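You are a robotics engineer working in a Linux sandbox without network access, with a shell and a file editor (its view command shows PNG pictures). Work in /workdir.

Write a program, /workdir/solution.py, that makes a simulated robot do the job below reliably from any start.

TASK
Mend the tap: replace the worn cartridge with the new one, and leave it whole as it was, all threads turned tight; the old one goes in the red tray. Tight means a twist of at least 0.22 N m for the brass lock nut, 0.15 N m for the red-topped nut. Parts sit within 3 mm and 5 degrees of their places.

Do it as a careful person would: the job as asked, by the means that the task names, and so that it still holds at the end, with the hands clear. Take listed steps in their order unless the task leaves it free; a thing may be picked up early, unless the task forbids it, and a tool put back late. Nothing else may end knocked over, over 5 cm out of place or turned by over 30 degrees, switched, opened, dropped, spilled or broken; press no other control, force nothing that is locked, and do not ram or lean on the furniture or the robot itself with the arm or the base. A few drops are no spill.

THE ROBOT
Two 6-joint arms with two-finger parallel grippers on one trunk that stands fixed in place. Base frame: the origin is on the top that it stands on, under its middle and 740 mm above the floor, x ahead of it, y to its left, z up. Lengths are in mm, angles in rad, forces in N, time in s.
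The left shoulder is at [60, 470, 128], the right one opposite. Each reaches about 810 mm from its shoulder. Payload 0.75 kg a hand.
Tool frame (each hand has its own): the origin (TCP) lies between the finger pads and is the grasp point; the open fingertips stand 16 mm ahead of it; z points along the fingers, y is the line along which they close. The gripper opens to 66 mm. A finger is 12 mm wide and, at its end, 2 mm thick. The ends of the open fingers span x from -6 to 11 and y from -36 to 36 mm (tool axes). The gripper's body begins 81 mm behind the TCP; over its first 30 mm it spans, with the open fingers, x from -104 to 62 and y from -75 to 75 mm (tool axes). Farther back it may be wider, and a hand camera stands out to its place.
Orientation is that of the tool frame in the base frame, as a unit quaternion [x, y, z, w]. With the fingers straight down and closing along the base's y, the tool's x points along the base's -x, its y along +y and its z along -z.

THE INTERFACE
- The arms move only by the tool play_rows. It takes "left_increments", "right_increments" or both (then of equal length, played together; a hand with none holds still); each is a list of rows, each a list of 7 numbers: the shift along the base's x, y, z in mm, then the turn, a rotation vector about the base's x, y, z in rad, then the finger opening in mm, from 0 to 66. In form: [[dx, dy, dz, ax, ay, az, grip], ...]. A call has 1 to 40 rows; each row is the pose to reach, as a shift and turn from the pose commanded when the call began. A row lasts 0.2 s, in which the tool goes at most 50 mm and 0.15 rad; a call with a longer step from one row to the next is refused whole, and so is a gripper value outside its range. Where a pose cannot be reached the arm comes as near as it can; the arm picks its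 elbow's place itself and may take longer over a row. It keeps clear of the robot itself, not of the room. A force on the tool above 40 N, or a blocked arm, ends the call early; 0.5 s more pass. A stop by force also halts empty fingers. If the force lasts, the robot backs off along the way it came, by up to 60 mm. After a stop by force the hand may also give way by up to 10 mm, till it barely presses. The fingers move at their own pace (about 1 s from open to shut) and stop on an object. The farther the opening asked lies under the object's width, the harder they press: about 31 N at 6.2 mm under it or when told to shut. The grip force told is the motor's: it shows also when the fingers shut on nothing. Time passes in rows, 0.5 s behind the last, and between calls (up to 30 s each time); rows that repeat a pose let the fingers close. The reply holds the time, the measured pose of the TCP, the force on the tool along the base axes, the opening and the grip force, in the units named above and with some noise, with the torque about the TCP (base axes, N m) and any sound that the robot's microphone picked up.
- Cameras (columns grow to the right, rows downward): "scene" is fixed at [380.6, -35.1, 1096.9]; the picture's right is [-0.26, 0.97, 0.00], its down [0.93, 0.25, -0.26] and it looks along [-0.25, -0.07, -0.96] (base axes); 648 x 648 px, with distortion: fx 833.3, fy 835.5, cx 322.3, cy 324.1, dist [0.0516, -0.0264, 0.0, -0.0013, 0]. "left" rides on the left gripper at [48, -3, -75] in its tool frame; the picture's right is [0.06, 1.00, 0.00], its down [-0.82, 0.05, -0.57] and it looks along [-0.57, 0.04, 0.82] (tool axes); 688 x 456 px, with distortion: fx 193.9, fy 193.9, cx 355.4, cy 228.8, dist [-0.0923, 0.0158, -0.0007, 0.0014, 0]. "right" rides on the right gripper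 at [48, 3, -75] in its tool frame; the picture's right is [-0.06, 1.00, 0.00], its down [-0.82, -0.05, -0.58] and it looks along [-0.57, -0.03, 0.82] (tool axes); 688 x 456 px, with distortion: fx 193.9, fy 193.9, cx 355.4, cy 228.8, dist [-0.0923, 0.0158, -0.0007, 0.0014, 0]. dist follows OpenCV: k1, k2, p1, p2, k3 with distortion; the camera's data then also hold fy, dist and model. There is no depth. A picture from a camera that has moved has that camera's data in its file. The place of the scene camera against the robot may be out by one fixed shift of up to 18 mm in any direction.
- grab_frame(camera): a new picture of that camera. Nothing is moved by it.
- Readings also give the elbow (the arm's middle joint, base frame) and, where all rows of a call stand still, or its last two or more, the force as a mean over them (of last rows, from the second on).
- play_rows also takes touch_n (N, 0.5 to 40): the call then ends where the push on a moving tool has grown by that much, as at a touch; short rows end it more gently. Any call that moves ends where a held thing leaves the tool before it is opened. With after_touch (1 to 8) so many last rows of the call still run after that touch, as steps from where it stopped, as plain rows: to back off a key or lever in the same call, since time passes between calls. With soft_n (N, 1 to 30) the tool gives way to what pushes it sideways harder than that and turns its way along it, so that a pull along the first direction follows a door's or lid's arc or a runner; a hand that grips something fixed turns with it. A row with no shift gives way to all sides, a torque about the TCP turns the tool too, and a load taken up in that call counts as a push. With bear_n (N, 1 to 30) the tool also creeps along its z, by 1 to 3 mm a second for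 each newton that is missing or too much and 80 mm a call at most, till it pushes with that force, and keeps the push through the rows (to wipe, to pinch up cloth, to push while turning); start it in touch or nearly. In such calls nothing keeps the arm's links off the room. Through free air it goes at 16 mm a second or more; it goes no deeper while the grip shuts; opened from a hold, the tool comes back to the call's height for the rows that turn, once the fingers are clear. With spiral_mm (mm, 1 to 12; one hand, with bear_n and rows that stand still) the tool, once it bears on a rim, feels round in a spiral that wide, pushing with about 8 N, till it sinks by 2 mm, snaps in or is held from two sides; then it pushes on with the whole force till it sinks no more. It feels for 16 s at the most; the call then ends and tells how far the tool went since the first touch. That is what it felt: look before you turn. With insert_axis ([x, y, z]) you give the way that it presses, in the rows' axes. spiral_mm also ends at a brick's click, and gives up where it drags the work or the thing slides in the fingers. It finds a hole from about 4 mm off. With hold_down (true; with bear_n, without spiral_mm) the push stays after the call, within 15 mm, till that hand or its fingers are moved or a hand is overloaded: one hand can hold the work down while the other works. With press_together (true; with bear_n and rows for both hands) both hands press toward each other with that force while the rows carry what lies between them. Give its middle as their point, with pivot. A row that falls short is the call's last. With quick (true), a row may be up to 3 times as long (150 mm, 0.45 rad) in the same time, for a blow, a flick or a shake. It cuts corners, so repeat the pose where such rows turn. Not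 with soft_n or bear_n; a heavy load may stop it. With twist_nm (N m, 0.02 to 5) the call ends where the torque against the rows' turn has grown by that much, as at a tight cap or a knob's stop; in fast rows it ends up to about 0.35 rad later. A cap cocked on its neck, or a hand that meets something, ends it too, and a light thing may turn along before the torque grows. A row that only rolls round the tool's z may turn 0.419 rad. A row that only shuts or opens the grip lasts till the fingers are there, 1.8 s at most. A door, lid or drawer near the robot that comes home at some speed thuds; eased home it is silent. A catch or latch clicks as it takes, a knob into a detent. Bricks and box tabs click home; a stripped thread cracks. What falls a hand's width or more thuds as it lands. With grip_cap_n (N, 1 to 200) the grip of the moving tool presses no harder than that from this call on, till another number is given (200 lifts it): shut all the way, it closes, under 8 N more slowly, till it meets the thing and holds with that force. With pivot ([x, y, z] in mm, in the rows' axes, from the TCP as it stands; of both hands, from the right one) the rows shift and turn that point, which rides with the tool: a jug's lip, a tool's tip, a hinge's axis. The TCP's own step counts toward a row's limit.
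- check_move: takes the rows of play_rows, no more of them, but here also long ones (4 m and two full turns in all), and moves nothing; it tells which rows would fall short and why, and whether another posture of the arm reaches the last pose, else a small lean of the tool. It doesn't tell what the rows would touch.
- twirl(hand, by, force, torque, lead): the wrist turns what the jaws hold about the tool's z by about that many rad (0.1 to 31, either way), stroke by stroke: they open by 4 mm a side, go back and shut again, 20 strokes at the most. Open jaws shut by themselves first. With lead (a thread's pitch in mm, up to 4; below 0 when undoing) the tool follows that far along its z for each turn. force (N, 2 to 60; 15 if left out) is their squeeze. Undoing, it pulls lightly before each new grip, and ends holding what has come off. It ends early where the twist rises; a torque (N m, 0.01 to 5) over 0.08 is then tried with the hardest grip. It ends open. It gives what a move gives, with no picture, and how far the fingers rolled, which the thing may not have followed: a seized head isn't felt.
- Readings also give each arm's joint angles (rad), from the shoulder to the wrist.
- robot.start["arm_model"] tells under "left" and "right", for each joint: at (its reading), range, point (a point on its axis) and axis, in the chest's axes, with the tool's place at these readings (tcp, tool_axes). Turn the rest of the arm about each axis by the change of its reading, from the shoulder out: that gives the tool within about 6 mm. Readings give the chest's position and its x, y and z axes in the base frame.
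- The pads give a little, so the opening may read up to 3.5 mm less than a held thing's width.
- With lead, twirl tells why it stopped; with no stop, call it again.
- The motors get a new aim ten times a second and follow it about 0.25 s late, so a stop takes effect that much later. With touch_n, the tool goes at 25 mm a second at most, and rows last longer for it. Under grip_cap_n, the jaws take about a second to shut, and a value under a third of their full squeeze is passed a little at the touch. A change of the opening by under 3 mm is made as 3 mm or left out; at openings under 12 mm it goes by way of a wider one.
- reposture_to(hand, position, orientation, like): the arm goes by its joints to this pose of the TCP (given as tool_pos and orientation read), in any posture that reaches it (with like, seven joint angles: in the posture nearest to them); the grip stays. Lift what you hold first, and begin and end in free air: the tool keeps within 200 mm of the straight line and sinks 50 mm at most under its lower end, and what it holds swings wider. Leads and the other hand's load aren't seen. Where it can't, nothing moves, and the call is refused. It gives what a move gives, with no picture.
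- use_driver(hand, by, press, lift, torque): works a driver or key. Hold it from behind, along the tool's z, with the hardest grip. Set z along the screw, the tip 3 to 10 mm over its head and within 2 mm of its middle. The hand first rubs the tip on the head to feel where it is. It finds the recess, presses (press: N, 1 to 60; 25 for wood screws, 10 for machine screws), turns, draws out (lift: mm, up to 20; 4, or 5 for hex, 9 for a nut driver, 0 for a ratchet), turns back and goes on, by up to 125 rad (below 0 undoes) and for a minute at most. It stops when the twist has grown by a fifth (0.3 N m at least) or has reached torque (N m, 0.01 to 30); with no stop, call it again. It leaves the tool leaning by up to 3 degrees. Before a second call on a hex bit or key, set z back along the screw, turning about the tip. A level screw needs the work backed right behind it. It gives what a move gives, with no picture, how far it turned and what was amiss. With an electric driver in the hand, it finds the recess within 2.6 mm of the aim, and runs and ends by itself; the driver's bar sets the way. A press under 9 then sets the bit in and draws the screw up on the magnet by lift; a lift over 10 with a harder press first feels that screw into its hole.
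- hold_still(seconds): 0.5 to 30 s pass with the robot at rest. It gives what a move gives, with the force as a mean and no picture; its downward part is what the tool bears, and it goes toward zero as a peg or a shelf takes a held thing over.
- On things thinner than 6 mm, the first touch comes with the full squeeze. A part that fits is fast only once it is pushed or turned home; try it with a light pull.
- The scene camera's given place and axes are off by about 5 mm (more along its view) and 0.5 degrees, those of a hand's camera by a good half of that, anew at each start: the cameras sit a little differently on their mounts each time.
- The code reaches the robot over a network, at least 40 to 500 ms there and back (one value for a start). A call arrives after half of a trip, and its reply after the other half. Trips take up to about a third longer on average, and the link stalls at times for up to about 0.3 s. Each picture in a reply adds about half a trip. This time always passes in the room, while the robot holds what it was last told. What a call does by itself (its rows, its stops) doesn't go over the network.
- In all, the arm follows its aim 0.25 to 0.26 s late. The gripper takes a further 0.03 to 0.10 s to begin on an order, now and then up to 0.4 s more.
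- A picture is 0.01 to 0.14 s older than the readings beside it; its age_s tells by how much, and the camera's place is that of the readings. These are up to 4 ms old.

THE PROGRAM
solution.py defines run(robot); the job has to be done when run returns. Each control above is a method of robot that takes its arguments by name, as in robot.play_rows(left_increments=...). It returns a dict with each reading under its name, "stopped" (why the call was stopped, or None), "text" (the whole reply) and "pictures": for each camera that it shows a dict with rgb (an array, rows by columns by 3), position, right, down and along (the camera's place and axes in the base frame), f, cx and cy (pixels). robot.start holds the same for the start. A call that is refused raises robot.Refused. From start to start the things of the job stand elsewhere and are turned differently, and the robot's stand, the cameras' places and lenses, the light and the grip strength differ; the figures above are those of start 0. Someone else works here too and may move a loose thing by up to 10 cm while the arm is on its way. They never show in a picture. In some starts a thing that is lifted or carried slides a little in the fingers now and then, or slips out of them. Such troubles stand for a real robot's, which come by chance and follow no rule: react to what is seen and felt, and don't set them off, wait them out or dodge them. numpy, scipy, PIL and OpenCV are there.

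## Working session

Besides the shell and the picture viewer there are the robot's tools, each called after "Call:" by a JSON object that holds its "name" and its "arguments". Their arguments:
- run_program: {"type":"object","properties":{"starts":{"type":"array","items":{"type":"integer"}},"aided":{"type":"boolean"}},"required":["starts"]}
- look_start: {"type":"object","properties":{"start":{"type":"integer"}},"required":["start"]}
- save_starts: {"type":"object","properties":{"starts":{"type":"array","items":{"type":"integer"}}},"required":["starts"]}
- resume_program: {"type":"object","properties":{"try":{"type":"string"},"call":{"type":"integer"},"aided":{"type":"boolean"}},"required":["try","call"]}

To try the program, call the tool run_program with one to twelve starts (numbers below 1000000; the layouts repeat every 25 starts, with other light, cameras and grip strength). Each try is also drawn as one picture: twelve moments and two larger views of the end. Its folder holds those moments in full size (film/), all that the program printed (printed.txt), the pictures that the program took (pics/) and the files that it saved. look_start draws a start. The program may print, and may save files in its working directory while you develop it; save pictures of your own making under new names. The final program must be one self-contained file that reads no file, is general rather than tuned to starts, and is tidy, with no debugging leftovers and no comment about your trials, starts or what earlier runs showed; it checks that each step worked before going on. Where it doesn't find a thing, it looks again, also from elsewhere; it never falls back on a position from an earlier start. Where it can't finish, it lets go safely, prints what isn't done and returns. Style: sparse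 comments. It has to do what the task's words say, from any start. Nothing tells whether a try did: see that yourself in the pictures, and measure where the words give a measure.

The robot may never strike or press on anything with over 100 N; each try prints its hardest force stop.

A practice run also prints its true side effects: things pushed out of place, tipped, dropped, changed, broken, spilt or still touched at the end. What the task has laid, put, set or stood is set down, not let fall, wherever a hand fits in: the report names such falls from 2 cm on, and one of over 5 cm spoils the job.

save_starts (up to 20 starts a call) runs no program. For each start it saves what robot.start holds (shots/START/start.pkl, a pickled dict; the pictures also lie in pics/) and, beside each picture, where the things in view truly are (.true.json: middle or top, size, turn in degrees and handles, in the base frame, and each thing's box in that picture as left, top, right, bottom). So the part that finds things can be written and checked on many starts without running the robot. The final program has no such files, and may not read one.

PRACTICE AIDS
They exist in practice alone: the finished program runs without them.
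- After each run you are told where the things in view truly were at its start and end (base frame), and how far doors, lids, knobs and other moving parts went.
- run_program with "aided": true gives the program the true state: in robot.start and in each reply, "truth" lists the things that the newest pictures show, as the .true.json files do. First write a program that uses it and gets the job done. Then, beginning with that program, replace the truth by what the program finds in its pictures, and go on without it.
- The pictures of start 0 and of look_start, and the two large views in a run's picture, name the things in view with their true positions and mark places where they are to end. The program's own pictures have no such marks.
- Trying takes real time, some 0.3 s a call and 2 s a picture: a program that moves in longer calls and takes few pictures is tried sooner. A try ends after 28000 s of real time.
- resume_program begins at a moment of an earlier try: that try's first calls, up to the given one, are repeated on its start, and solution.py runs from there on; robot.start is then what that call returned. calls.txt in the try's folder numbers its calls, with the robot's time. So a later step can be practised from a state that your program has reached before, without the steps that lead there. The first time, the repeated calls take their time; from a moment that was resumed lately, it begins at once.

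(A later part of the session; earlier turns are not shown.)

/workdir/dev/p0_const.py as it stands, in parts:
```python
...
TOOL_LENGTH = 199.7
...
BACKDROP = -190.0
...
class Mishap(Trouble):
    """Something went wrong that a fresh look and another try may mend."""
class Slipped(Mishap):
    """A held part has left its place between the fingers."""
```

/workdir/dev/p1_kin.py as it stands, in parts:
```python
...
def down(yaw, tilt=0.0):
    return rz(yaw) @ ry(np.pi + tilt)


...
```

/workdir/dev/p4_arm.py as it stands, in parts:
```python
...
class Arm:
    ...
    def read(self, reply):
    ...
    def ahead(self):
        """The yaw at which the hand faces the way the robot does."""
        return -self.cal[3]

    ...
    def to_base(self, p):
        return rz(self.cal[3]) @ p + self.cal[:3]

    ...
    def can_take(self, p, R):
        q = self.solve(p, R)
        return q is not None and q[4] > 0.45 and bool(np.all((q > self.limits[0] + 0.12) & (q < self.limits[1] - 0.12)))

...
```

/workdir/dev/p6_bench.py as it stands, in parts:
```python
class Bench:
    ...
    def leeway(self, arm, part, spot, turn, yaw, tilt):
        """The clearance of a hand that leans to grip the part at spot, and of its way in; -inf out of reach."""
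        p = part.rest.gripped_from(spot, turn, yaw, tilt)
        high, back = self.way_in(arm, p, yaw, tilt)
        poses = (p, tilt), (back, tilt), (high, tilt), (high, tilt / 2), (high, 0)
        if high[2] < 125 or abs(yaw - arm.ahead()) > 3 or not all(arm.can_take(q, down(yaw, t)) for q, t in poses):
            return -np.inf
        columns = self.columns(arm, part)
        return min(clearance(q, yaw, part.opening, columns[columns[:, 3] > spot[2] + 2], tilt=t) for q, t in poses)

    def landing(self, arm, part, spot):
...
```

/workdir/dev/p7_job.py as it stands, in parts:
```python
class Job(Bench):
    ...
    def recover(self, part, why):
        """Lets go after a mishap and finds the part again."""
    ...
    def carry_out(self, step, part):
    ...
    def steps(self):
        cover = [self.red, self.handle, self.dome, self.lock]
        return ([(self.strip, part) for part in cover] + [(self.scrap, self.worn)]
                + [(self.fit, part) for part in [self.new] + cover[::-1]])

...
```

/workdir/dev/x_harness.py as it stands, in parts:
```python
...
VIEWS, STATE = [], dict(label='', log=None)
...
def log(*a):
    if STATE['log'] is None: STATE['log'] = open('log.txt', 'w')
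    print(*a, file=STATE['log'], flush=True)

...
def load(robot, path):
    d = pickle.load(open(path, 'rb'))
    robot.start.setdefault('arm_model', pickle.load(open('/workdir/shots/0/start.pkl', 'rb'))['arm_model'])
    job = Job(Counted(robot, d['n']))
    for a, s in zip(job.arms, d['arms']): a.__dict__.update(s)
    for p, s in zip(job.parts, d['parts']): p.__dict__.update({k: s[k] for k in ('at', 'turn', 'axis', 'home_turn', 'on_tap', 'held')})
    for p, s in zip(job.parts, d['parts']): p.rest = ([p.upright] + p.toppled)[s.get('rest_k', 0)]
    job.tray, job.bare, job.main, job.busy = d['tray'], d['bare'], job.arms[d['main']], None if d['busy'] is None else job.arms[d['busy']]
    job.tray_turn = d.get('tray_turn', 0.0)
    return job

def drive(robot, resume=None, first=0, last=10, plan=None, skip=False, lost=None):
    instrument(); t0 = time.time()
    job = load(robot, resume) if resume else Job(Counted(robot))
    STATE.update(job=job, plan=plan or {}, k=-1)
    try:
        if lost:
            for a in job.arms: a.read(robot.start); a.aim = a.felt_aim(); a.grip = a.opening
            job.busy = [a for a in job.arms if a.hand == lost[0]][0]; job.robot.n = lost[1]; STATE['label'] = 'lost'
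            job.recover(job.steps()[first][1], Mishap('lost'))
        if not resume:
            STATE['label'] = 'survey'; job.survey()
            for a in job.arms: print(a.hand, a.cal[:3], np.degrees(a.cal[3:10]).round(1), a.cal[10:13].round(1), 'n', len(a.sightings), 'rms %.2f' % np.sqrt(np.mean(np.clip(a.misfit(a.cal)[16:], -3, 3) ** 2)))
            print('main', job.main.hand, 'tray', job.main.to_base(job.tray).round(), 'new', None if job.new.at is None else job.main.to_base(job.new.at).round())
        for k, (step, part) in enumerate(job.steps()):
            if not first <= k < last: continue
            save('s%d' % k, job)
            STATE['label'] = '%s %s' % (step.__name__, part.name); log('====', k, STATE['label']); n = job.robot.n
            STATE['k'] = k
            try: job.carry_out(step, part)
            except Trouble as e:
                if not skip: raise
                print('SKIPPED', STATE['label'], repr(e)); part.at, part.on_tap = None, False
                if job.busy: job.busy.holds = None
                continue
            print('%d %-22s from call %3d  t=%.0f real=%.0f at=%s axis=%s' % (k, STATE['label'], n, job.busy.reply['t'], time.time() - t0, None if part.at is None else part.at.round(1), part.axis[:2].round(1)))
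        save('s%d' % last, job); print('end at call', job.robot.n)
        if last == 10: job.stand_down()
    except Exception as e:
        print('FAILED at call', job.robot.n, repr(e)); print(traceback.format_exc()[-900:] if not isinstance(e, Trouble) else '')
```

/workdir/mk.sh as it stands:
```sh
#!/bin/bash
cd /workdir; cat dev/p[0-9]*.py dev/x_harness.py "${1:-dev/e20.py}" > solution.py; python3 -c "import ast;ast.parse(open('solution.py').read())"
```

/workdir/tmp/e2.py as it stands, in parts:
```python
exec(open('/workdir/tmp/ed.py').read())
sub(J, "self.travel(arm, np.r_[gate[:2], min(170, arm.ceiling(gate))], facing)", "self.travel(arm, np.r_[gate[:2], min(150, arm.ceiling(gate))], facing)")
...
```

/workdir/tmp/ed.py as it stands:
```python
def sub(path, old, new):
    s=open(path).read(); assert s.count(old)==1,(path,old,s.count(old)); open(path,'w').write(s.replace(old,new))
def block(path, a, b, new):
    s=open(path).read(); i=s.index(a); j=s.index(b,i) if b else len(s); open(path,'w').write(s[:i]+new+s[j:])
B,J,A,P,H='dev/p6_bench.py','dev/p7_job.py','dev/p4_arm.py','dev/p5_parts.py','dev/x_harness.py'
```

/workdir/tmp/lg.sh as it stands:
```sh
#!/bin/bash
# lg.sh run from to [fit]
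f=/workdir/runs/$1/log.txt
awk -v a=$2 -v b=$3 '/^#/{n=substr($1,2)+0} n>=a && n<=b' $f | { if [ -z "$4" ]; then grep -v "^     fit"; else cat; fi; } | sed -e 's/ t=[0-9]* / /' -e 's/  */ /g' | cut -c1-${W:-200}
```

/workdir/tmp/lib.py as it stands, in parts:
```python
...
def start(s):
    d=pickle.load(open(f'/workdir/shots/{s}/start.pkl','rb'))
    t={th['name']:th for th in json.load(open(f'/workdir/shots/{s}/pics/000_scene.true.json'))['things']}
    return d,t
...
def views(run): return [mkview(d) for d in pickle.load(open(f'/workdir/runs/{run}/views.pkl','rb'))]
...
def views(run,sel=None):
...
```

```bash
cd /workdir; head -5 runs/037_start201/calls.txt; sed -n 343,347p runs/037_start201/calls.txt | cut -c1-150; W=170 tmp/lg.sh 037_start201 343 347; cat > dev/e24.py <<'E'


def run(robot):
    import re
    found = []
    for line in open('/workdir/tmp/cases.txt'):
        name, call = line.split()[:2]; call = int(call); k = None
        for l in open('/workdir/runs/%s/log.txt' % name):
            if l.startswith('===='): k = int(l.split()[1])
            m = re.match(r'#%d t=(\d+) (\w)' % call, l)
            if m: found.append((abs(int(m[1]) - robot.start['t']), name, call, k, {'r': 'right', 'l': 'left'}[m[2]], 'slipped' in line)); break
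    gap, name, call, k, hand, slipped = min(found)
    print('CASE', name, call, k, hand, gap)
    drive(robot, '/workdir/runs/%s/s%d.pkl' % (name, k), k, k + 1, lost=(hand, call, slipped))
E
python3 - <<'E'
exec(open('/workdir/tmp/ed.py').read())
sub(H,"""            job.recover(job.steps()[first][1], Mishap('lost'))
""","""            STATE['lost'] = Slipped('lost') if lost[2:] and lost[2] else Mishap('lost')
""")
sub(H,"""            try: job.carry_out(step, part)
""","""            def first_lost(part, step=step):
                if STATE.get('lost'): raise STATE.pop('lost')
                return step(part)
            try: job.carry_out(first_lost, part)
""")
E
cat > tmp/cases.txt <<'E'
037_start201 345 slipped
037_start211 443 slipped
037_start210 466 slipped
037_start219 235 slipped
037_start220 434 slipped
037_start201 589 slipped
037_start220 117 slipped
037_start224 581 slipped
037_start219 781 slipped
037_start210 103 slipped
037_start213 93 slipped
037_start201 711 slipped
037_start211 319 slipped
E
for c in $(awk '{print $1":"$2}' tmp/cases.txt); do grep -m1 "^#${c#*:} " runs/${c%:*}/log.txt | cut -c1-60; done; ./mk.sh dev/e24.py
```

```text
1 3.5 s play_rows
2 7.7 s play_rows
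3 8.0 s grab_frame
4 13.3 s play_rows
5 14.9 s play_rows
343 633.2 s play_rows
344 635.0 s play_rows
345 637.9 s play_rows
346 639.1 s play_rows
347 640.3 s play_rows
#343 l fingers<grip<take_off p=[ -1.7 0.7 114.9] tilt=[-0.2 -0.1] yaw=-0.00 open=30.8 gf=31 F=[ 0.6 -2.8 4.9] Mz=-0.02 dev=[ 3 8 5 -4 1 0] 
#344 l comes_loose<take_off<fetch p=[ -1.3 0.5 120.3] tilt=[-0.1 0.3] yaw=-0.00 open=30.8 gf=31 F=[ 0.6 1. -6.4] Mz=-0.05 dev=[ 3 -18 -7 0 0 2] 
#345 l move<take_off<fetch p=[ -1. -0.7 143.8] tilt=[-0. 0.] yaw=-0.00 open=6.7 gf=31 F=[ 1.4 -2.8 -2.6] Mz=-0.15 dev=[ 7 -12 -4 0 0 7] injected slip 
#346 l slack<save_caught<recover p=[ -1. -0.6 143.8] tilt=[-0. 0.] yaw=-0.00 open=6.7 gf=30 F=[ 0.6 -6.3 2.2] Mz=0.04 dev=[ 0 -2 -2 0 0 0] 
#347 l fingers<save_caught<recover p=[ -1. -0.5 143.8] tilt=[-0. 0.] yaw=-0.00 open=6.7 gf=31 F=[ 0.4 -6. 1.8] Mz=0.05 dev=[ 0 -2 -2 0 0 0] 
#345 t=638 l move<take_off<fetch          p=[ -1.   -0.7 143
#443 t=797 r lower<put_on<fit             p=[  0.2  -0.  144
#466 t=894 l move<travel<look_from        p=[-11.6 103.5 220
#235 t=382 l move<travel<look_from        p=[ 62.4  74.1 218
#434 t=740 r move<travel<put_on           p=[ 10.2 -22.1 157
#589 t=981 r move<travel<put_on           p=[  30.7 -301.5  
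#117 t=194 l move<travel<look_from        p=[131.2 118.4 202
#581 t=964 r move<travel<put_on           p=[-128.   -37.4  
#781 t=1235 l move<travel<put_on           p=[  1.5   1.8 21
#103 t=194 r move<travel<approach         p=[-48.4 -42.9 204
#93 t=164 l move<travel<approach         p=[-61.8  53.1 196.
#711 t=1192 r move<travel<put_on           p=[  1.9 -23.2 20
#319 t=571 l move<travel<scrap            p=[-32.  111.2 150
```

```bash
cd /workdir; python3 - <<'E'
exec(open('/workdir/tmp/ed.py').read())
sub('dev/e24.py',"abs(int(m[1]) - robot.start['t'])","abs(float(open('/workdir/runs/%s/calls.txt' % name).readlines()[call - 1].split()[1]) - robot.start['t'])")
E
sed -n 117p runs/037_start220/calls.txt; sed -n 103p runs/037_start210/calls.txt; ./mk.sh dev/e24.py
```

```text
117 194.1 s play_rows
103 193.7 s play_rows
```

Call:
{"name": "resume_program", "arguments": {"try": "037_start219", "call": 235, "aided": true}}

```text
start 219: the program ran to its end; ended at 497 s after 75 calls; force stops 0; side effects: none; picture: runs/038_start219/film.png
truly, at the start (base frame, mm): new cartridge middle [163.0, -29.0, 44.0], turned -68.0 degrees; cross handle middle [115.0, 100.0, 138.0], turned 90.0 degrees; gold dome cover middle [115.0, 100.0, 99.0], turned 90.0 degrees; red-topped nut top [-135.0, 100.0, 0.0], turned 90.0 degrees; scrap tray top [181.0, 299.0, 4.0], turned 62.0 degrees; red tray middle [181.0, 299.0, 15.0], turned 62.0 degrees
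truly, at the end (base frame, mm): new cartridge middle [163.0, -29.0, 44.0], turned -68.0 degrees; cross handle middle [23.0, 221.0, 14.0], turned 43.0 degrees; brass lock nut middle [258.0, 168.0, 15.0], turned -157.0 degrees; gold dome cover middle [-76.0, 200.0, 20.0], turned 90.0 degrees; red-topped nut top [-135.0, 100.0, 0.0], turned 90.0 degrees; worn cartridge middle [182.0, 307.0, 48.0], turned 56.0 degrees; scrap tray top [186.0, 308.0, 4.0], turned 67.0 degrees; red tray middle [186.0, 308.0, 15.0], turned 67.0 degrees
CASE 037_start219 235 4 left 0.0
lost
  #270 move<approach<set_aside  ['the left wrist leant on something, up to 5 N']
  #271 move<approach<set_aside  ['the left wrist leant on something, up to 4 N']
4 scrap worn cartridge   from call 235  t=497 real=81 at=[ 69.5 205.6   4.1] axis=[0. 0.]
end at call 310
```

```bash
cd /workdir; W=170 tmp/lg.sh 038_start219 235 300 | cut -c1-170
```

```text
#236 l slack<save_caught<recover p=[ 62.6 73.9 218.8] tilt=[-0. 0.2] yaw=0.00 open=0.0 gf=26 F=[ 2.4 -3.9 1. ] Mz=-0.07 dev=[ 0 -3 -1 0 0 0] 
#237 l fingers<save_caught<recover p=[ 62.6 74. 218.8] tilt=[-0. 0.2] yaw=0.00 open=0.0 gf=26 F=[ 2. -3.8 1.2] Mz=-0.01 dev=[ 0 -2 -1 0 0 0] 
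#238 l slack<release<recover p=[ 62.5 74. 218.8] tilt=[-0. 0.2] yaw=0.00 open=0.0 gf=26 F=[ 1.9 -3.7 0.9] Mz=-0.07 dev=[ 0 -2 -1 0 0 0] 
#239 l fingers<release<recover p=[ 62.1 74.9 218.9] tilt=[-0. 0.5] yaw=0.00 open=46.6 gf=0 F=[ 1.2 -1.2 -0.9] Mz=-0.08 dev=[-1 -1 -2 1 -4 -1] 
#240 l move<rise<recover p=[ 62. 74.8 218.9] tilt=[-0. 0.5] yaw=0.00 open=46.6 gf=0 F=[ 1.6 -2. 0.5] Mz=-0.07 dev=[ 1 -3 0 1 -2 1] 
#241 l move<travel<look_from p=[ -0.1 -1.1 219.6] tilt=[0.2 0.1] yaw=0.01 open=65.5 gf=0 F=[-0.3 9.1 -4.6] Mz=-0.11 dev=[ 4 4 -5 3 0 3] 
#242 l move<travel<look_from p=[ 0.5 0.7 193. ] tilt=[-0. 0.] yaw=-0.00 open=65.5 gf=0 F=[-0.4 -3.5 3.2] Mz=0.09 dev=[-4 5 3 1 1 -3] 
#243 LOOK scrap worn cartridge look_from<recover<carry_out [('new cartr', [163.0, -29.0, 44.0], -68.0, 0), ('cross han', [23.0, 221.0, 14.0], 43.0, 0), ('brass loc', [258
 on tap worn cartridge [ 0.2 -0. 79.6] yaw -0.00 share 0.48 like 0.23
 cocked worn cartridge [ 1.5 -2. 87.1] [-0.29 0.36 0.89] 0.26
#244 l move<travel<look_from p=[ 1. 0.5 200.8] tilt=[0.1 0.2] yaw=-0.00 open=65.5 gf=0 F=[-1. 1.9 -5.1] Mz=0.09 dev=[ -4 -11 -7 0 -1 -3] 
#245 l move<travel<look_from p=[ 59.4 74.5 202.5] tilt=[ 0.2 -0.2] yaw=0.00 open=65.5 gf=0 F=[ 2.1 -8.6 2.7] Mz=0.07 dev=[-10 -8 8 2 -3 -10] 
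#246 LOOK scrap worn cartridge look_from<recover<carry_out [('new cartr', [163.0, -29.0, 44.0], -68.0, 0), ('cross han', [23.0, 221.0, 14.0], 43.0, 0), ('brass loc', [258
 see worn cartridge 0.93 [94.2 90. -0. ] tilt 1.57 turn 0.63
#247 l move<travel<close_in p=[171.1 147.4 202.2] tilt=[-0.4 -0. ] yaw=0.63 open=27.5 gf=0 F=[-5.4 5.1 -3.8] Mz=-0.08 dev=[ -1 6 -10 -2 -1 6] 
#248 l move<travel<close_in p=[172.2 146.6 190.1] tilt=[-0.2 0.1] yaw=0.63 open=27.5 gf=0 F=[ 1.5 -0.1 3.8] Mz=-0.11 dev=[ 7 5 9 -1 -3 5] 
#249 l move<close_in<pick p=[174.1 146.9 188.5] tilt=[-28.1 -20.7] yaw=0.63 open=27.5 gf=0 F=[-7.1 2.2 -2.1] Mz=0.13 dev=[-4 4 -8 3 5 -4] 
#250 l move<close_in<pick p=[173.3 146.6 76.5] tilt=[-28.4 -20.3] yaw=0.62 open=27.5 gf=0 F=[ 1.7 -0. 3.4] Mz=-0.05 dev=[ 5 3 10 4 -2 -1] 
#251 LOOK scrap worn cartridge close_in<pick<fetch [('new cartr', [163.0, -29.0, 44.0], -68.0, 0), ('cross han', [23.0, 221.0, 14.0], 43.0, 0), ('brass loc', [258.0, 168.
 see worn cartridge 1.01 [96.9 87.8 0.1] tilt 1.57 turn 0.63
#252 l move<close_in<pick p=[140.7 119.7 54. ] tilt=[-28.4 -20.7] yaw=0.63 open=27.5 gf=0 F=[1.8 0.4 3.2] Mz=-0.20 dev=[8 4 6 1 0 9] 
#253 l settle<move<close_in p=[139.2 116.7 56.1] tilt=[-28.5 -20.4] yaw=0.63 open=27.5 gf=0 F=[-0.6 1.2 -5.8] Mz=0.03 dev=[ 1 -13 -6 0 2 1] 
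#254 l settle<move<close_in p=[139. 119.7 55.3] tilt=[-28.4 -20.7] yaw=0.63 open=27.5 gf=0 F=[ 7. -5.3 -2.4] Mz=-0.04 dev=[ -4 -10 5 1 0 -3] 
#255 l lower<close_in<pick p=[137.8 119.8 49.7] tilt=[-28.3 -20.8] yaw=0.63 open=27.5 gf=0 F=[ 1.7 -0.5 4. ] Mz=-0.03 dev=[ 6 15 -1 -1 0 2] 
#256 l lower<close_in<pick p=[138.3 117.6 43.3] tilt=[-28.5 -20.4] yaw=0.62 open=27.5 gf=0 F=[-5.8 5.7 2.7] Mz=0.00 dev=[ -1 10 -9 4 -3 -12] 
#257 l lower<close_in<pick p=[139.5 117.9 36.8] tilt=[-28.4 -20.7] yaw=0.63 open=27.5 gf=0 F=[ 1.4 -1.9 3.9] Mz=0.01 dev=[-8 10 9 2 -3 -7] 
#258 l lower<close_in<pick p=[138.6 119.1 30.7] tilt=[-28.4 -20.8] yaw=0.63 open=27.5 gf=0 F=[ 1.5 -1.4 4.1] Mz=-0.06 dev=[-5 13 3 -1 -3 -3] 
#259 l lower<close_in<pick p=[138.9 118.7 24. ] tilt=[-28.4 -20.6] yaw=0.63 open=27.5 gf=0 F=[-5.9 4.4 3.2] Mz=0.05 dev=[ 4 12 -11 3 -4 -8] 
#260 l fingers<grip<pick p=[139.5 116.9 24.4] tilt=[-28.2 -20.8] yaw=0.62 open=6.4 gf=33 F=[-3.4 2.9 1.9] Mz=-0.02 dev=[ 2 12 -9 -2 -1 2] 
#261 l move<rise<pick p=[173.2 143. 81.4] tilt=[-28. -20.7] yaw=0.62 open=6.4 gf=33 F=[-0.7 -0.5 -6.3] Mz=-0.22 dev=[ -5 -9 -11 2 0 5] 
#262 l move<rise<pick p=[174.4 143.8 195.7] tilt=[-28.2 -20.7] yaw=0.62 open=6.4 gf=32 F=[-0.9 -0.5 -5.7] Mz=0.03 dev=[ -3 -13 -7 1 -1 6] 
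#263 l move<rise<pick p=[172.4 142.3 195.1] tilt=[-0.5 -0.5] yaw=0.62 open=6.4 gf=33 F=[ 7.1 -5.9 2. ] Mz=-0.10 dev=[ 7 -11 6 -7 -1 8] 
#264 l move<travel<look_from p=[-161.7 183.4 195.3] tilt=[-0. 0.3] yaw=-0.49 open=6.4 gf=33 F=[ 3.9 4. -4.9] Mz=-0.07 dev=[ 1 1 -7 -2 -2 -2] 
#265 l move<travel<look_from p=[-158.9 183. 174.1] tilt=[-0. 0.2] yaw=-0.50 open=6.4 gf=33 F=[-1.8 0.4 3.3] Mz=0.09 dev=[-3 4 6 -2 -1 -3] 
#266 LOOK scrap worn cartridge look_from<set_aside<fetch [('new cartr', [163.0, -29.0, 44.0], -68.0, 0), ('cross han', [23.0, 221.0, 14.0], 43.0, 0), ('brass loc', [258.0
 see new cartridge 0.42
#267 l move<travel<approach p=[-158.5 185.9 191. ] tilt=[ 0.1 -0.4] yaw=-0.50 open=6.4 gf=33 F=[ 1.3 -0.3 -5.7] Mz=-0.13 dev=[ 0 -3 -13 2 1 2] 
#268 l move<travel<approach p=[-264.1 -11.1 187.4] tilt=[0. 0.1] yaw=0.00 open=6.5 gf=33 F=[ 4.7 10. -4.3] Mz=-0.13 dev=[-5 3 -9 0 3 6] 
#269 l move<approach<set_aside p=[-264.4 -10.8 190.9] tilt=[41.3 -0.1] yaw=-0.00 open=6.5 gf=33 F=[11.1 10.6 -3.8] Mz=-0.05 dev=[ 7 9 -7 -6 5 -2] 
#270 l move<approach<set_aside p=[-264.2 -12.4 138. ] tilt=[41.5 0.1] yaw=0.01 open=6.5 gf=33 F=[-0.9 -2. 4.5] Mz=-0.05 dev=[ 8 9 17 0 -4 8] ['the left wrist leant on som
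#271 l move<approach<set_aside p=[-213.4 -10.2 83.5] tilt=[41.9 0.4] yaw=0.00 open=6.5 gf=34 F=[ -9.2 -10.4 -2.9] Mz=0.04 dev=[ -5 -20 10 -3 -2 6] ['the left wrist leant 
#272 l lower<set_down<set_aside p=[-213.4 -11.1 78.5] tilt=[42. 0.4] yaw=0.01 open=6.5 gf=33 F=[0. 1.7 2.3] Mz=0.02 dev=[-5 -2 19 -3 -8 5] 
#273 l lower<set_down<set_aside p=[-213. -11.5 77.1] tilt=[42.1 0.1] yaw=0.00 open=6.5 gf=33 F=[-3.9 -5.3 -0.2] Mz=0.01 dev=[ 6 -18 21 2 -11 10] 
#274 l lower<set_down<set_aside p=[-213.1 -11. 74.8] tilt=[41.9 0.1] yaw=0.01 open=6.5 gf=33 F=[-3.4 -5.3 1.8] Mz=-0.02 dev=[ 6 -14 22 2 -12 8] 
#275 l lower<set_down<set_aside p=[-212.8 -8.8 67.9] tilt=[42.1 0. ] yaw=0.00 open=6.5 gf=33 F=[-1.7 -1.8 4.4] Mz=0.05 dev=[ 3 3 12 4 -6 1] 
#276 l lower<set_down<set_aside p=[-212.2 -9.3 67.5] tilt=[42.2 -0.3] yaw=0.00 open=6.5 gf=33 F=[-3.8 -1. 8.3] Mz=0.16 dev=[-9 10 9 11 -9 -2] 
#277 l slack<set_down<set_aside p=[-212. -9.2 67.6] tilt=[42.3 -0.3] yaw=0.00 open=6.5 gf=32 F=[-0.4 -2.2 -0.5] Mz=0.03 dev=[ 0 -2 -2 1 0 0] 
#278 l slack<release<set_down p=[-212. -9.3 67.6] tilt=[42.2 -0.3] yaw=-0.00 open=6.5 gf=33 F=[ 2.3 2.5 -1. ] Mz=0.01 dev=[ 0 -2 -1 0 1 2] 
#279 l fingers<release<set_down p=[-212.1 -9.4 67.6] tilt=[42.2 -0.3] yaw=-0.00 open=46.6 gf=0 F=[ 1.7 2.3 -0.3] Mz=0.04 dev=[ 0 -2 0 0 1 2] 
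#280 l move<rise<set_down p=[-264.2 -10. 115.2] tilt=[42.3 -0.4] yaw=-0.00 open=46.6 gf=0 F=[10.4 9.4 -0.7] Mz=-0.03 dev=[ 7 6 -5 1 1 -4] 
#281 l move<rise<set_down p=[-265.8 -9.1 193.8] tilt=[42.2 -0.4] yaw=-0.01 open=46.6 gf=0 F=[-0.2 -0.5 -5.1] Mz=-0.05 dev=[ 2 -15 -10 -2 2 -5] 
#282 l move<rise<set_down p=[-261.9 -10. 192.8] tilt=[ 0.8 -0.1] yaw=-0.00 open=46.6 gf=0 F=[ -7. -10.7 3.5] Mz=0.08 dev=[ -6 -11 4 7 -1 -8] 
#283 LOOK scrap worn cartridge set_down<set_aside<fetch [('new cartr', [163.0, -29.0, 44.0], -68.0, 0), ('cross han', [23.0, 221.0, 14.0], 43.0, 0), ('brass loc', [258.0,
 see worn cartridge 0.83 [-213.9 -9.4 -0. ] tilt 0.00 turn 0.00
#284 l move<travel<close_in p=[-214.3 -8.9 192.9] tilt=[ 0.2 -0.1] yaw=-0.30 open=46.6 gf=0 F=[-5.2 -9.8 2.2] Mz=0.11 dev=[ -7 -12 6 3 -1 -7] 
#285 l move<travel<close_in p=[-210.6 -8.9 121.9] tilt=[ 0.3 -0.1] yaw=-0.30 open=46.6 gf=0 F=[-1.3 -1.3 3.5] Mz=0.07 dev=[-3 10 3 3 -1 0] 
#286 LOOK scrap worn cartridge close_in<pick<fetch [('new cartr', [163.0, -29.0, 44.0], -68.0, 0), ('cross han', [23.0, 221.0, 14.0], 43.0, 0), ('brass loc', [258.0, 168.
 see worn cartridge 0.89 [-213.3 -10.8 -0. ] tilt 0.00 turn 0.00
#287 l move<close_in<pick p=[-213.1 -11.1 111.6] tilt=[-0.2 0.1] yaw=-0.30 open=46.6 gf=0 F=[ 0.1 -1.6 3.3] Mz=-0.05 dev=[ 6 6 7 -2 -1 7] 
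#288 l lower<close_in<pick p=[-213.1 -10.5 94. ] tilt=[-0.1 0.2] yaw=-0.30 open=46.6 gf=0 F=[ 0.2 -2.1 3.4] Mz=-0.03 dev=[ 8 5 13 -5 -6 10] 
#289 l lower<close_in<pick p=[-213.6 -11.2 76.4] tilt=[-0.1 0.2] yaw=-0.30 open=46.6 gf=0 F=[ 0.8 -2.2 3.7] Mz=-0.11 dev=[ 7 3 17 -5 -9 9] 
#290 l lower<close_in<pick p=[-213.9 -9.6 58.1] tilt=[-0.1 0. ] yaw=-0.30 open=46.6 gf=0 F=[ 0.1 -2.2 4.9] Mz=-0.07 dev=[ 4 8 9 -4 -5 5] 
#291 l lower<close_in<pick p=[-213.4 -10.2 39.9] tilt=[-0.2 0.1] yaw=-0.30 open=46.6 gf=0 F=[-1.7 -1.4 3. ] Mz=0.18 dev=[-4 8 9 -5 -4 -5] 
#292 l fingers<grip<pick p=[-212.9 -10.5 39.5] tilt=[-0.2 -0.1] yaw=-0.30 open=30.4 gf=32 F=[-1.5 -1.3 4.5] Mz=0.06 dev=[-3 8 7 -5 0 -2] 
#293 l move<travel<scrap p=[-215.6 -9.2 222.7] tilt=[0.1 0.4] yaw=-0.30 open=30.4 gf=34 F=[ 2.7 7.5 -5.5] Mz=0.06 dev=[ -2 1 -10 -1 1 -2] 
#294 l move<travel<scrap p=[-79.1 231.1 226.3] tilt=[-0.1 -0.4] yaw=-0.15 open=30.4 gf=33 F=[-2.9 -3.8 3.1] Mz=0.09 dev=[-6 -6 7 0 1 -5] 
#295 l move<travel<scrap p=[-20.7 119.9 222.6] tilt=[0.3 0.2] yaw=-0.00 open=30.4 gf=33 F=[-1.8 5.7 -4.9] Mz=0.12 dev=[-11 1 -10 2 2 -11] 
#296 l move<travel<scrap p=[-18.4 121.9 149.7] tilt=[0.1 0.4] yaw=0.00 open=30.4 gf=34 F=[-1. -1.1 2.9] Mz=0.08 dev=[-5 3 8 2 -4 -6] 
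#297 LOOK scrap worn cartridge scrap<first_lost<carry_out [('new cartr', [163.0, -29.0, 44.0], -68.0, 0), ('cross han', [23.0, 221.0, 14.0], 43.0, 0), ('brass loc', [258.
 tray 359.78 [ 70. 207.5 4. ] -0.39
#298 l move<travel<scrap p=[-18.4 122. 150.4] tilt=[-0.2 -0.2] yaw=0.00 open=30.4 gf=33 F=[-0.5 -7.1 1.4] Mz=0.09 dev=[-2 -8 7 -2 -2 -3] 
#299 l move<travel<scrap p=[-18.5 122.7 82.9] tilt=[0.1 0.2] yaw=0.01 open=30.4 gf=33 F=[ 0.6 -1.2 2.7] Mz=0.04 dev=[ 4 5 5 1 -2 0] 
#300 l move<scrap<first_lost p=[ 67.2 209.1 86. ] tilt=[-0. 0.1] yaw=-0.00 open=30.4 gf=33 F=[ 2.2 -6.2 0. ] Mz=0.08 dev=[-6 -5 5 1 -3 -3] 
```

View /workdir/runs/038_start219/film.png

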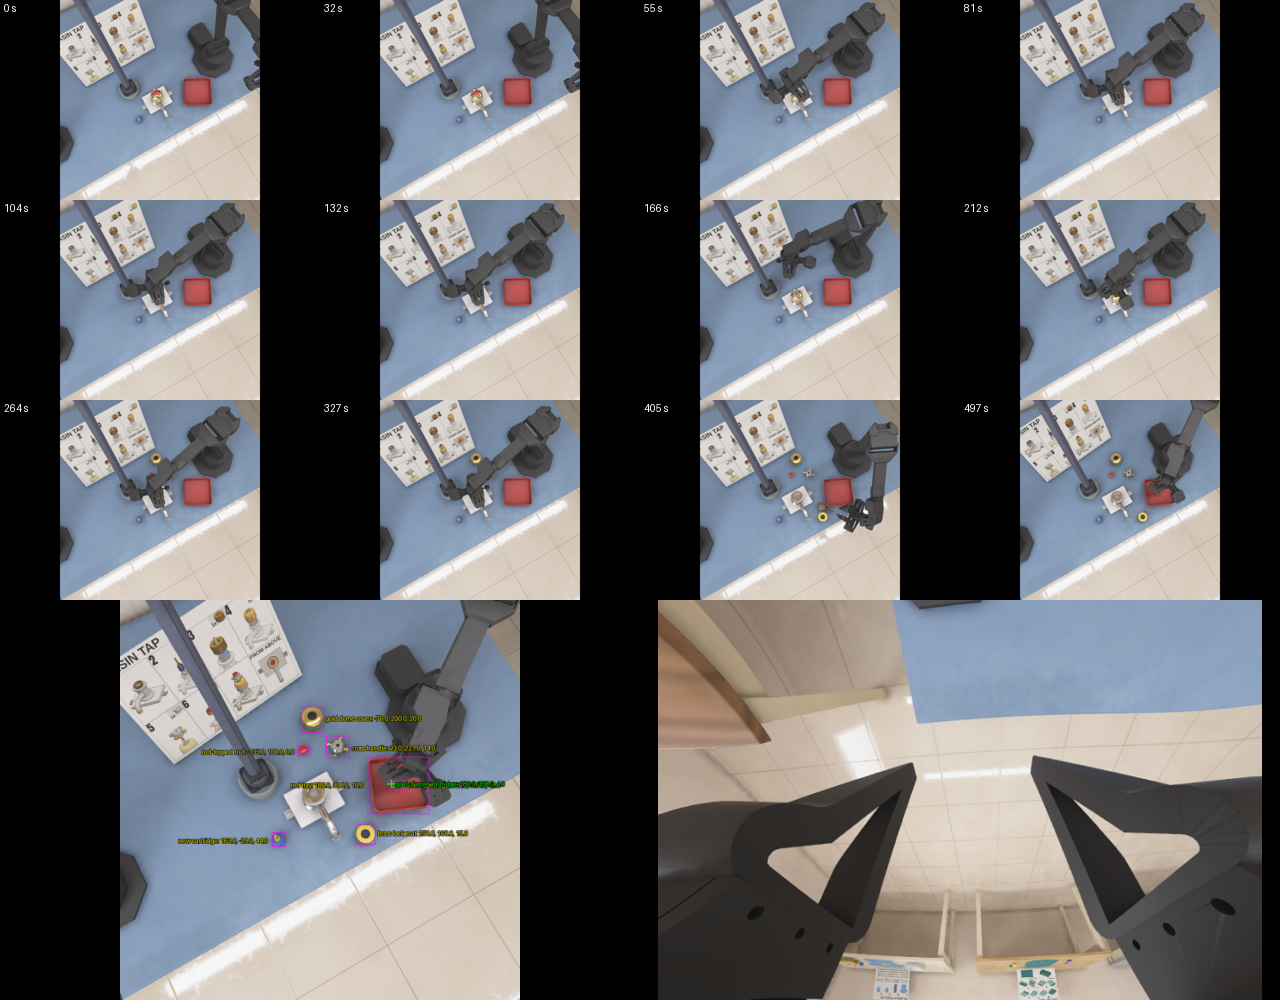

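```bash
cd /workdir; python3 - <<'E'
import json,glob,pickle
for s in range(25):
    seen={}
    for f in glob.glob(f'shots/{s}/pics/*.true.json'):
        for t in json.load(open(f))['things']: seen[t['name']]=t
    for r in glob.glob('runs/03[017]_start*'):
        if int(r.split('start')[1])%25==s:
            for d in pickle.load(open(r+'/views.pkl','rb'))[:12]:
                for t in d['truth'] or []: seen.setdefault(t['name'],t)
    l=seen.get('tap leaflet'); print(s,l and (l['centre'],l['size'],l['yaw']),[n for n in seen if n not in ('tap leaflet','new cartridge','cross handle','gold dome cover','red-topped nut','scrap tray','red tray')], seen['red-topped nut'].get('top'))
E
```

```text
0 ([-222.0, -188.0, 133.0], [420.0, 193.0, 265.0], 94.0) ['worn cartridge'] [-135.0, -50.0, 0.0]
1 ([-192.0, 54.0, 133.0], [420.0, 193.0, 265.0], 87.0) ['worn cartridge'] [-135.0, 0.0, 0.0]
2 ([-235.0, -23.0, 133.0], [420.0, 193.0, 265.0], 103.0) ['worn cartridge'] [-135.0, 0.0, 0.0]
3 ([-280.0, 25.0, 133.0], [420.0, 193.0, 265.0], 94.0) ['worn cartridge'] [-135.0, 0.0, 0.0]
4 ([-264.0, 69.0, 133.0], [420.0, 193.0, 265.0], 81.0) ['worn cartridge'] [-135.0, 0.0, 0.0]
5 ([-262.0, -174.0, 133.0], [420.0, 193.0, 265.0], 93.0) ['worn cartridge'] [-135.0, -100.0, 0.0]
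6 ([-221.0, -12.0, 133.0], [420.0, 193.0, 265.0], 76.0) ['worn cartridge'] [-135.0, 50.0, 0.0]
7 ([-200.0, 18.0, 133.0], [420.0, 193.0, 265.0], 88.0) ['worn cartridge'] [-135.0, -100.0, 0.0]
8 ([-283.0, -233.0, 133.0], [420.0, 193.0, 265.0], 93.0) ['worn cartridge'] [-135.0, -100.0, 0.0]
9 ([-227.0, 87.0, 133.0], [420.0, 193.0, 265.0], 102.0) ['worn cartridge'] [-135.0, 0.0, 0.0]
10 ([-269.0, -186.0, 133.0], [420.0, 193.0, 265.0], 72.0) ['worn cartridge'] [-135.0, -50.0, 0.0]
11 ([-185.0, -107.0, 133.0], [420.0, 193.0, 265.0], 95.0) ['worn cartridge'] [-135.0, 0.0, 0.0]
12 ([-241.0, 45.0, 133.0], [420.0, 193.0, 265.0], 99.0) ['worn cartridge'] [-135.0, -50.0, 0.0]
13 ([-201.0, 58.0, 133.0], [420.0, 193.0, 265.0], 83.0) ['worn cartridge'] [-135.0, 50.0, 0.0]
14 ([-201.0, 78.0, 133.0], [420.0, 193.0, 265.0], 81.0) ['worn cartridge'] [-135.0, 0.0, 0.0]
15 ([-285.0, 46.0, 133.0], [420.0, 193.0, 265.0], 71.0) ['worn cartridge'] [-135.0, 0.0, 0.0]
16 ([-300.0, 31.0, 133.0], [420.0, 193.0, 265.0], 90.0) ['worn cartridge'] [-135.0, 0.0, 0.0]
17 ([-249.0, -226.0, 133.0], [420.0, 193.0, 265.0], 78.0) ['worn cartridge'] [-135.0, -100.0, 0.0]Traceback (most recent call last):
  File "<stdin>", line 10, in <module>
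KeyError: 'red-topped nut'
```

```bash
cd /workdir; python3 - <<'E'
exec(open('/workdir/tmp/ed.py').read())
sub(B,'''        if high[2] < 125 or abs(yaw - arm.ahead()) > 3 or not all(arm.can_take(q, down(yaw, t)) for q, t in poses):
            return -np.inf
''','''        if high[2] < 125 or abs(yaw - arm.ahead()) > 3 or not all(arm.can_take(q, down(yaw, t)) for q, t in poses):
            return -np.inf
        if arm.to_base(back - TOOL_LENGTH * down(yaw, tilt)[:, 2])[0] < BACKDROP:
            return -np.inf
''')
sub(H,"    job.tray_turn = d.get('tray_turn', 0.0)\n","""    job.tray_turn = d.get('tray_turn')
    if job.tray_turn is None:
        seen = [t for v in pickle.load(open(os.path.dirname(path) + '/views.pkl', 'rb'))[:12] for t in v['truth'] or [] if t['name'] == 'red tray']
        job.tray_turn = np.radians(seen[0]['yaw']) if seen else 0.0
""")
E
./mk.sh dev/e24.py
```

```text
(no output)
```

Call:
{"name": "resume_program", "arguments": {"try": "037_start210", "call": 466, "aided": true}}

```text
start 210: the program ran to its end; ended at 1157 s after 141 calls; force stops 0; side effects: none; picture: runs/039_start210/film.png
truly, at the start (base frame, mm): new cartridge middle [149.0, -196.0, 44.0], turned 1.0 degrees; cross handle middle [115.0, -50.0, 138.0], turned 90.0 degrees; gold dome cover middle [115.0, -50.0, 99.0], turned 90.0 degrees; red-topped nut top [-135.0, -50.0, 0.0], turned 90.0 degrees; scrap tray top [177.0, 144.0, 4.0], turned 106.0 degrees
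truly, at the end (base frame, mm): new cartridge middle [149.0, -196.0, 44.0], turned 1.0 degrees; cross handle middle [4.0, -92.0, 18.0], turned -96.0 degrees; brass lock nut middle [231.0, -141.0, 15.0], turned -5.0 degrees; gold dome cover middle [15.0, -160.0, 20.0], turned 90.0 degrees; red-topped nut top [-135.0, -50.0, 0.0], turned 90.0 degrees; worn cartridge middle [178.0, 142.0, 48.0], turned -98.0 degrees; scrap tray top [180.0, 145.0, 4.0], turned 107.0 degrees; red tray middle [180.0, 145.0, 15.0], turned 107.0 degrees
CASE 037_start210 466 4 left 0.0
lost
the worn cartridge is not where it was
the worn cartridge is not where it was
4 scrap worn cartridge   from call 466  t=1157 real=221 at=[ 62.1 192.7   4. ] axis=[0. 0.]
end at call 607
```

Call:
{"name": "resume_program", "arguments": {"try": "037_start201", "call": 345, "aided": true}}

```text
start 201: the program ran to its end; ended at 643 s after 3 calls; force stops 0; side effects: tap worn is still touched; picture: runs/040_start201/film.png
truly, at the start (base frame, mm): new cartridge middle [146.0, -302.0, 44.0], turned -72.0 degrees; cross handle middle [115.0, 0.0, 138.0], turned 90.0 degrees; gold dome cover middle [115.0, 0.0, 99.0], turned 90.0 degrees; red-topped nut top [-135.0, 0.0, 0.0], turned 90.0 degrees; scrap tray top [173.0, 219.0, 4.0], turned 88.0 degrees; red tray middle [173.0, 219.0, 15.0], turned 88.0 degrees
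truly, at the end (base frame, mm): new cartridge middle [146.0, -302.0, 44.0], turned -72.0 degrees; cross handle middle [54.0, -140.0, 14.0], turned 134.0 degrees; brass lock nut middle [143.0, -180.0, 15.0], turned -79.0 degrees; gold dome cover middle [243.0, -119.0, 20.0], turned -82.0 degrees; worn cartridge middle [115.0, -1.0, 170.0], turned 92.0 degrees; scrap tray top [173.0, 219.0, 4.0], turned 88.0 degrees; red tray middle [173.0, 219.0, 15.0], turned 88.0 degrees; tap leaflet middle [-192.0, 54.0, 133.0], turned 87.0 degrees
CASE 037_start201 345 4 left 0.0
lost
FAILED at call 348 AttributeError("'NoneType' object has no attribute 'shows'")
Traceback (most recent call last):
  File "solution.py", line 1677, in drive
    try: job.carry_out(first_lost, part)
         ~~~~~~~~~~~~~^^^^^^^^^^^^^^^^^^
  File "solution.py", line 1527, in carry_out
    self.recover(part, mishap)
    ~~~~~~~~~~~~^^^^^^^^^^^^^^
  File "solution.py", line 1504, in recover
    if isinstance(why, Slipped) and cartridge and self.save_caught(arm, part):
                                                  ~~~~~~~~~~~~~~~~^^^^^^^^^^^
  File "solution.py", line 1486, in save_caught
    self.set_aside(arm, part, [arm])
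    ~~~~~~~~~~~~~~^^^^^^^^^^^^^^^^^^
  File "solution.py", line 1379, in set_aside
    if arm.view.shows('table', self.cells[patch]).mean() < 0.93:
       ^^^^^^^^^^^^^^
AttributeError: 'NoneType' object has no attribute 'shows'
```

Call:
{"name": "resume_program", "arguments": {"try": "037_start220", "call": 117, "aided": true}}

```text
start 220: the program ran to its end; ended at 450 s after 144 calls; force stops 0; side effects: none; picture: runs/041_start220/film.png
truly, at the start (base frame, mm): new cartridge middle [196.0, -89.0, 44.0], turned -78.0 degrees; cross handle middle [115.0, 50.0, 138.0], turned 90.0 degrees; gold dome cover middle [115.0, 50.0, 99.0], turned 90.0 degrees; scrap tray top [123.0, 288.0, 4.0], turned 106.0 degrees; red tray middle [123.0, 288.0, 15.0], turned 106.0 degrees
truly, at the end (base frame, mm): new cartridge middle [196.0, -89.0, 44.0], turned -78.0 degrees; cross handle middle [207.0, 103.0, 14.0], turned 22.0 degrees; brass lock nut middle [115.0, 50.0, 95.0], turned 90.0 degrees; gold dome cover middle [115.0, 50.0, 99.0], turned 90.0 degrees; worn cartridge middle [115.0, 50.0, 120.0], turned 90.0 degrees; scrap tray top [120.0, 294.0, 4.0], turned 107.0 degrees; red tray middle [120.0, 294.0, 15.0], turned 107.0 degrees
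CASE 037_start220 117 1 left 0.0
lost
the fingers met something over the cross handle
  #230 move<rise<pick stopped in row 9 (left hand): the held thing left the tool; the commanded pose is now the measured one 
the cross handle slipped in the fingers
  #252 move<rise<pick stopped in row 6 (left hand): the held thing left the tool; the commanded pose is now the measured one 
the cross handle slipped in the fingers
1 strip cross handle     from call 117  t=450 real=235 at=[92.3 52.7 -0. ] axis=[0. 0.]
end at call 261
```

Call:
{"name": "resume_program", "arguments": {"try": "037_start210", "call": 103, "aided": true}}

```text
start 210: the program ran to its end; ended at 342 s after 80 calls; force stops 0; side effects: none; picture: runs/042_start210/film.png
truly, at the start (base frame, mm): new cartridge middle [149.0, -196.0, 44.0], turned 1.0 degrees; cross handle middle [115.0, -50.0, 138.0], turned 90.0 degrees; gold dome cover middle [115.0, -50.0, 99.0], turned 90.0 degrees; red-topped nut top [-135.0, -50.0, 0.0], turned 90.0 degrees; scrap tray top [177.0, 144.0, 4.0], turned 106.0 degrees
truly, at the end (base frame, mm): new cartridge middle [149.0, -196.0, 44.0], turned 1.0 degrees; cross handle middle [14.0, -160.0, 14.0], turned 149.0 degrees; brass lock nut middle [115.0, -50.0, 95.0], turned 90.0 degrees; gold dome cover middle [115.0, -50.0, 99.0], turned 90.0 degrees; red-topped nut top [-135.0, -50.0, 0.0], turned 90.0 degrees; worn cartridge middle [115.0, -50.0, 120.0], turned 90.0 degrees; scrap tray top [177.0, 144.0, 4.0], turned 106.0 degrees; tap leaflet middle [-269.0, -186.0, 133.0], turned 72.0 degrees; red tray middle [177.0, 144.0, 15.0], turned 106.0 degrees
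CASE 037_start210 103 1 right 0.0
lost
1 strip cross handle     from call 103  t=341 real=137 at=[-101.5 -110.8   -0. ] axis=[0. 0.]
end at call 183
```

Call:
{"name": "resume_program", "arguments": {"try": "037_start213", "call": 93, "aided": true}}

```text
start 213: the program ran to its end; ended at 318 s after 88 calls; force stops 0; side effects: none; picture: runs/043_start213/film.png
truly, at the start (base frame, mm): new cartridge middle [211.0, 0.0, 44.0], turned 96.0 degrees; cross handle middle [115.0, 50.0, 138.0], turned 90.0 degrees; gold dome cover middle [115.0, 50.0, 99.0], turned 90.0 degrees; scrap tray top [198.0, 257.0, 4.0], turned 116.0 degrees; red tray middle [198.0, 257.0, 15.0], turned 116.0 degrees
truly, at the end (base frame, mm): new cartridge middle [211.0, 0.0, 44.0], turned 96.0 degrees; cross handle middle [115.0, 50.0, 138.0], turned 90.0 degrees; gold dome cover middle [115.0, 50.0, 99.0], turned 90.0 degrees; red-topped nut top [-135.0, 50.0, 0.0], turned 90.0 degrees; worn cartridge middle [115.0, 50.0, 120.0], turned 90.0 degrees; scrap tray top [198.0, 257.0, 4.0], turned 116.0 degrees; tap leaflet middle [-257.0, 61.0, 133.0], turned 93.0 degrees; red tray middle [198.0, 257.0, 15.0], turned 116.0 degrees
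CASE 037_start213 93 0 left 0.0
lost
  #104 move<close_in<pick  ['left hand out of reach, approached as far as the arm can: row 4 (row 4: the arm would meet']
  #105 settle<move<close_in  ['left hand out of reach, approached as far as the arm can: row 2 (row 2: the arm would meet']
  #106 settle<move<close_in  ['left hand out of reach, approached as far as the arm can: row 1 (row 1: the arm would meet']
  #107 settle<move<close_in  ['left hand out of reach, approached as far as the arm can: row 1 (row 1: the arm would meet']
  #108 lower<close_in<pick  ['left hand out of reach, approached as far as the arm can: row 2 (row 2: the arm would meet']
the fingers met something over the red-topped nut
0 strip red-topped nut   from call  93  t=318 real=129 at=[-100.7  111.1   -0. ] axis=[0. 0.]
end at call 181
```

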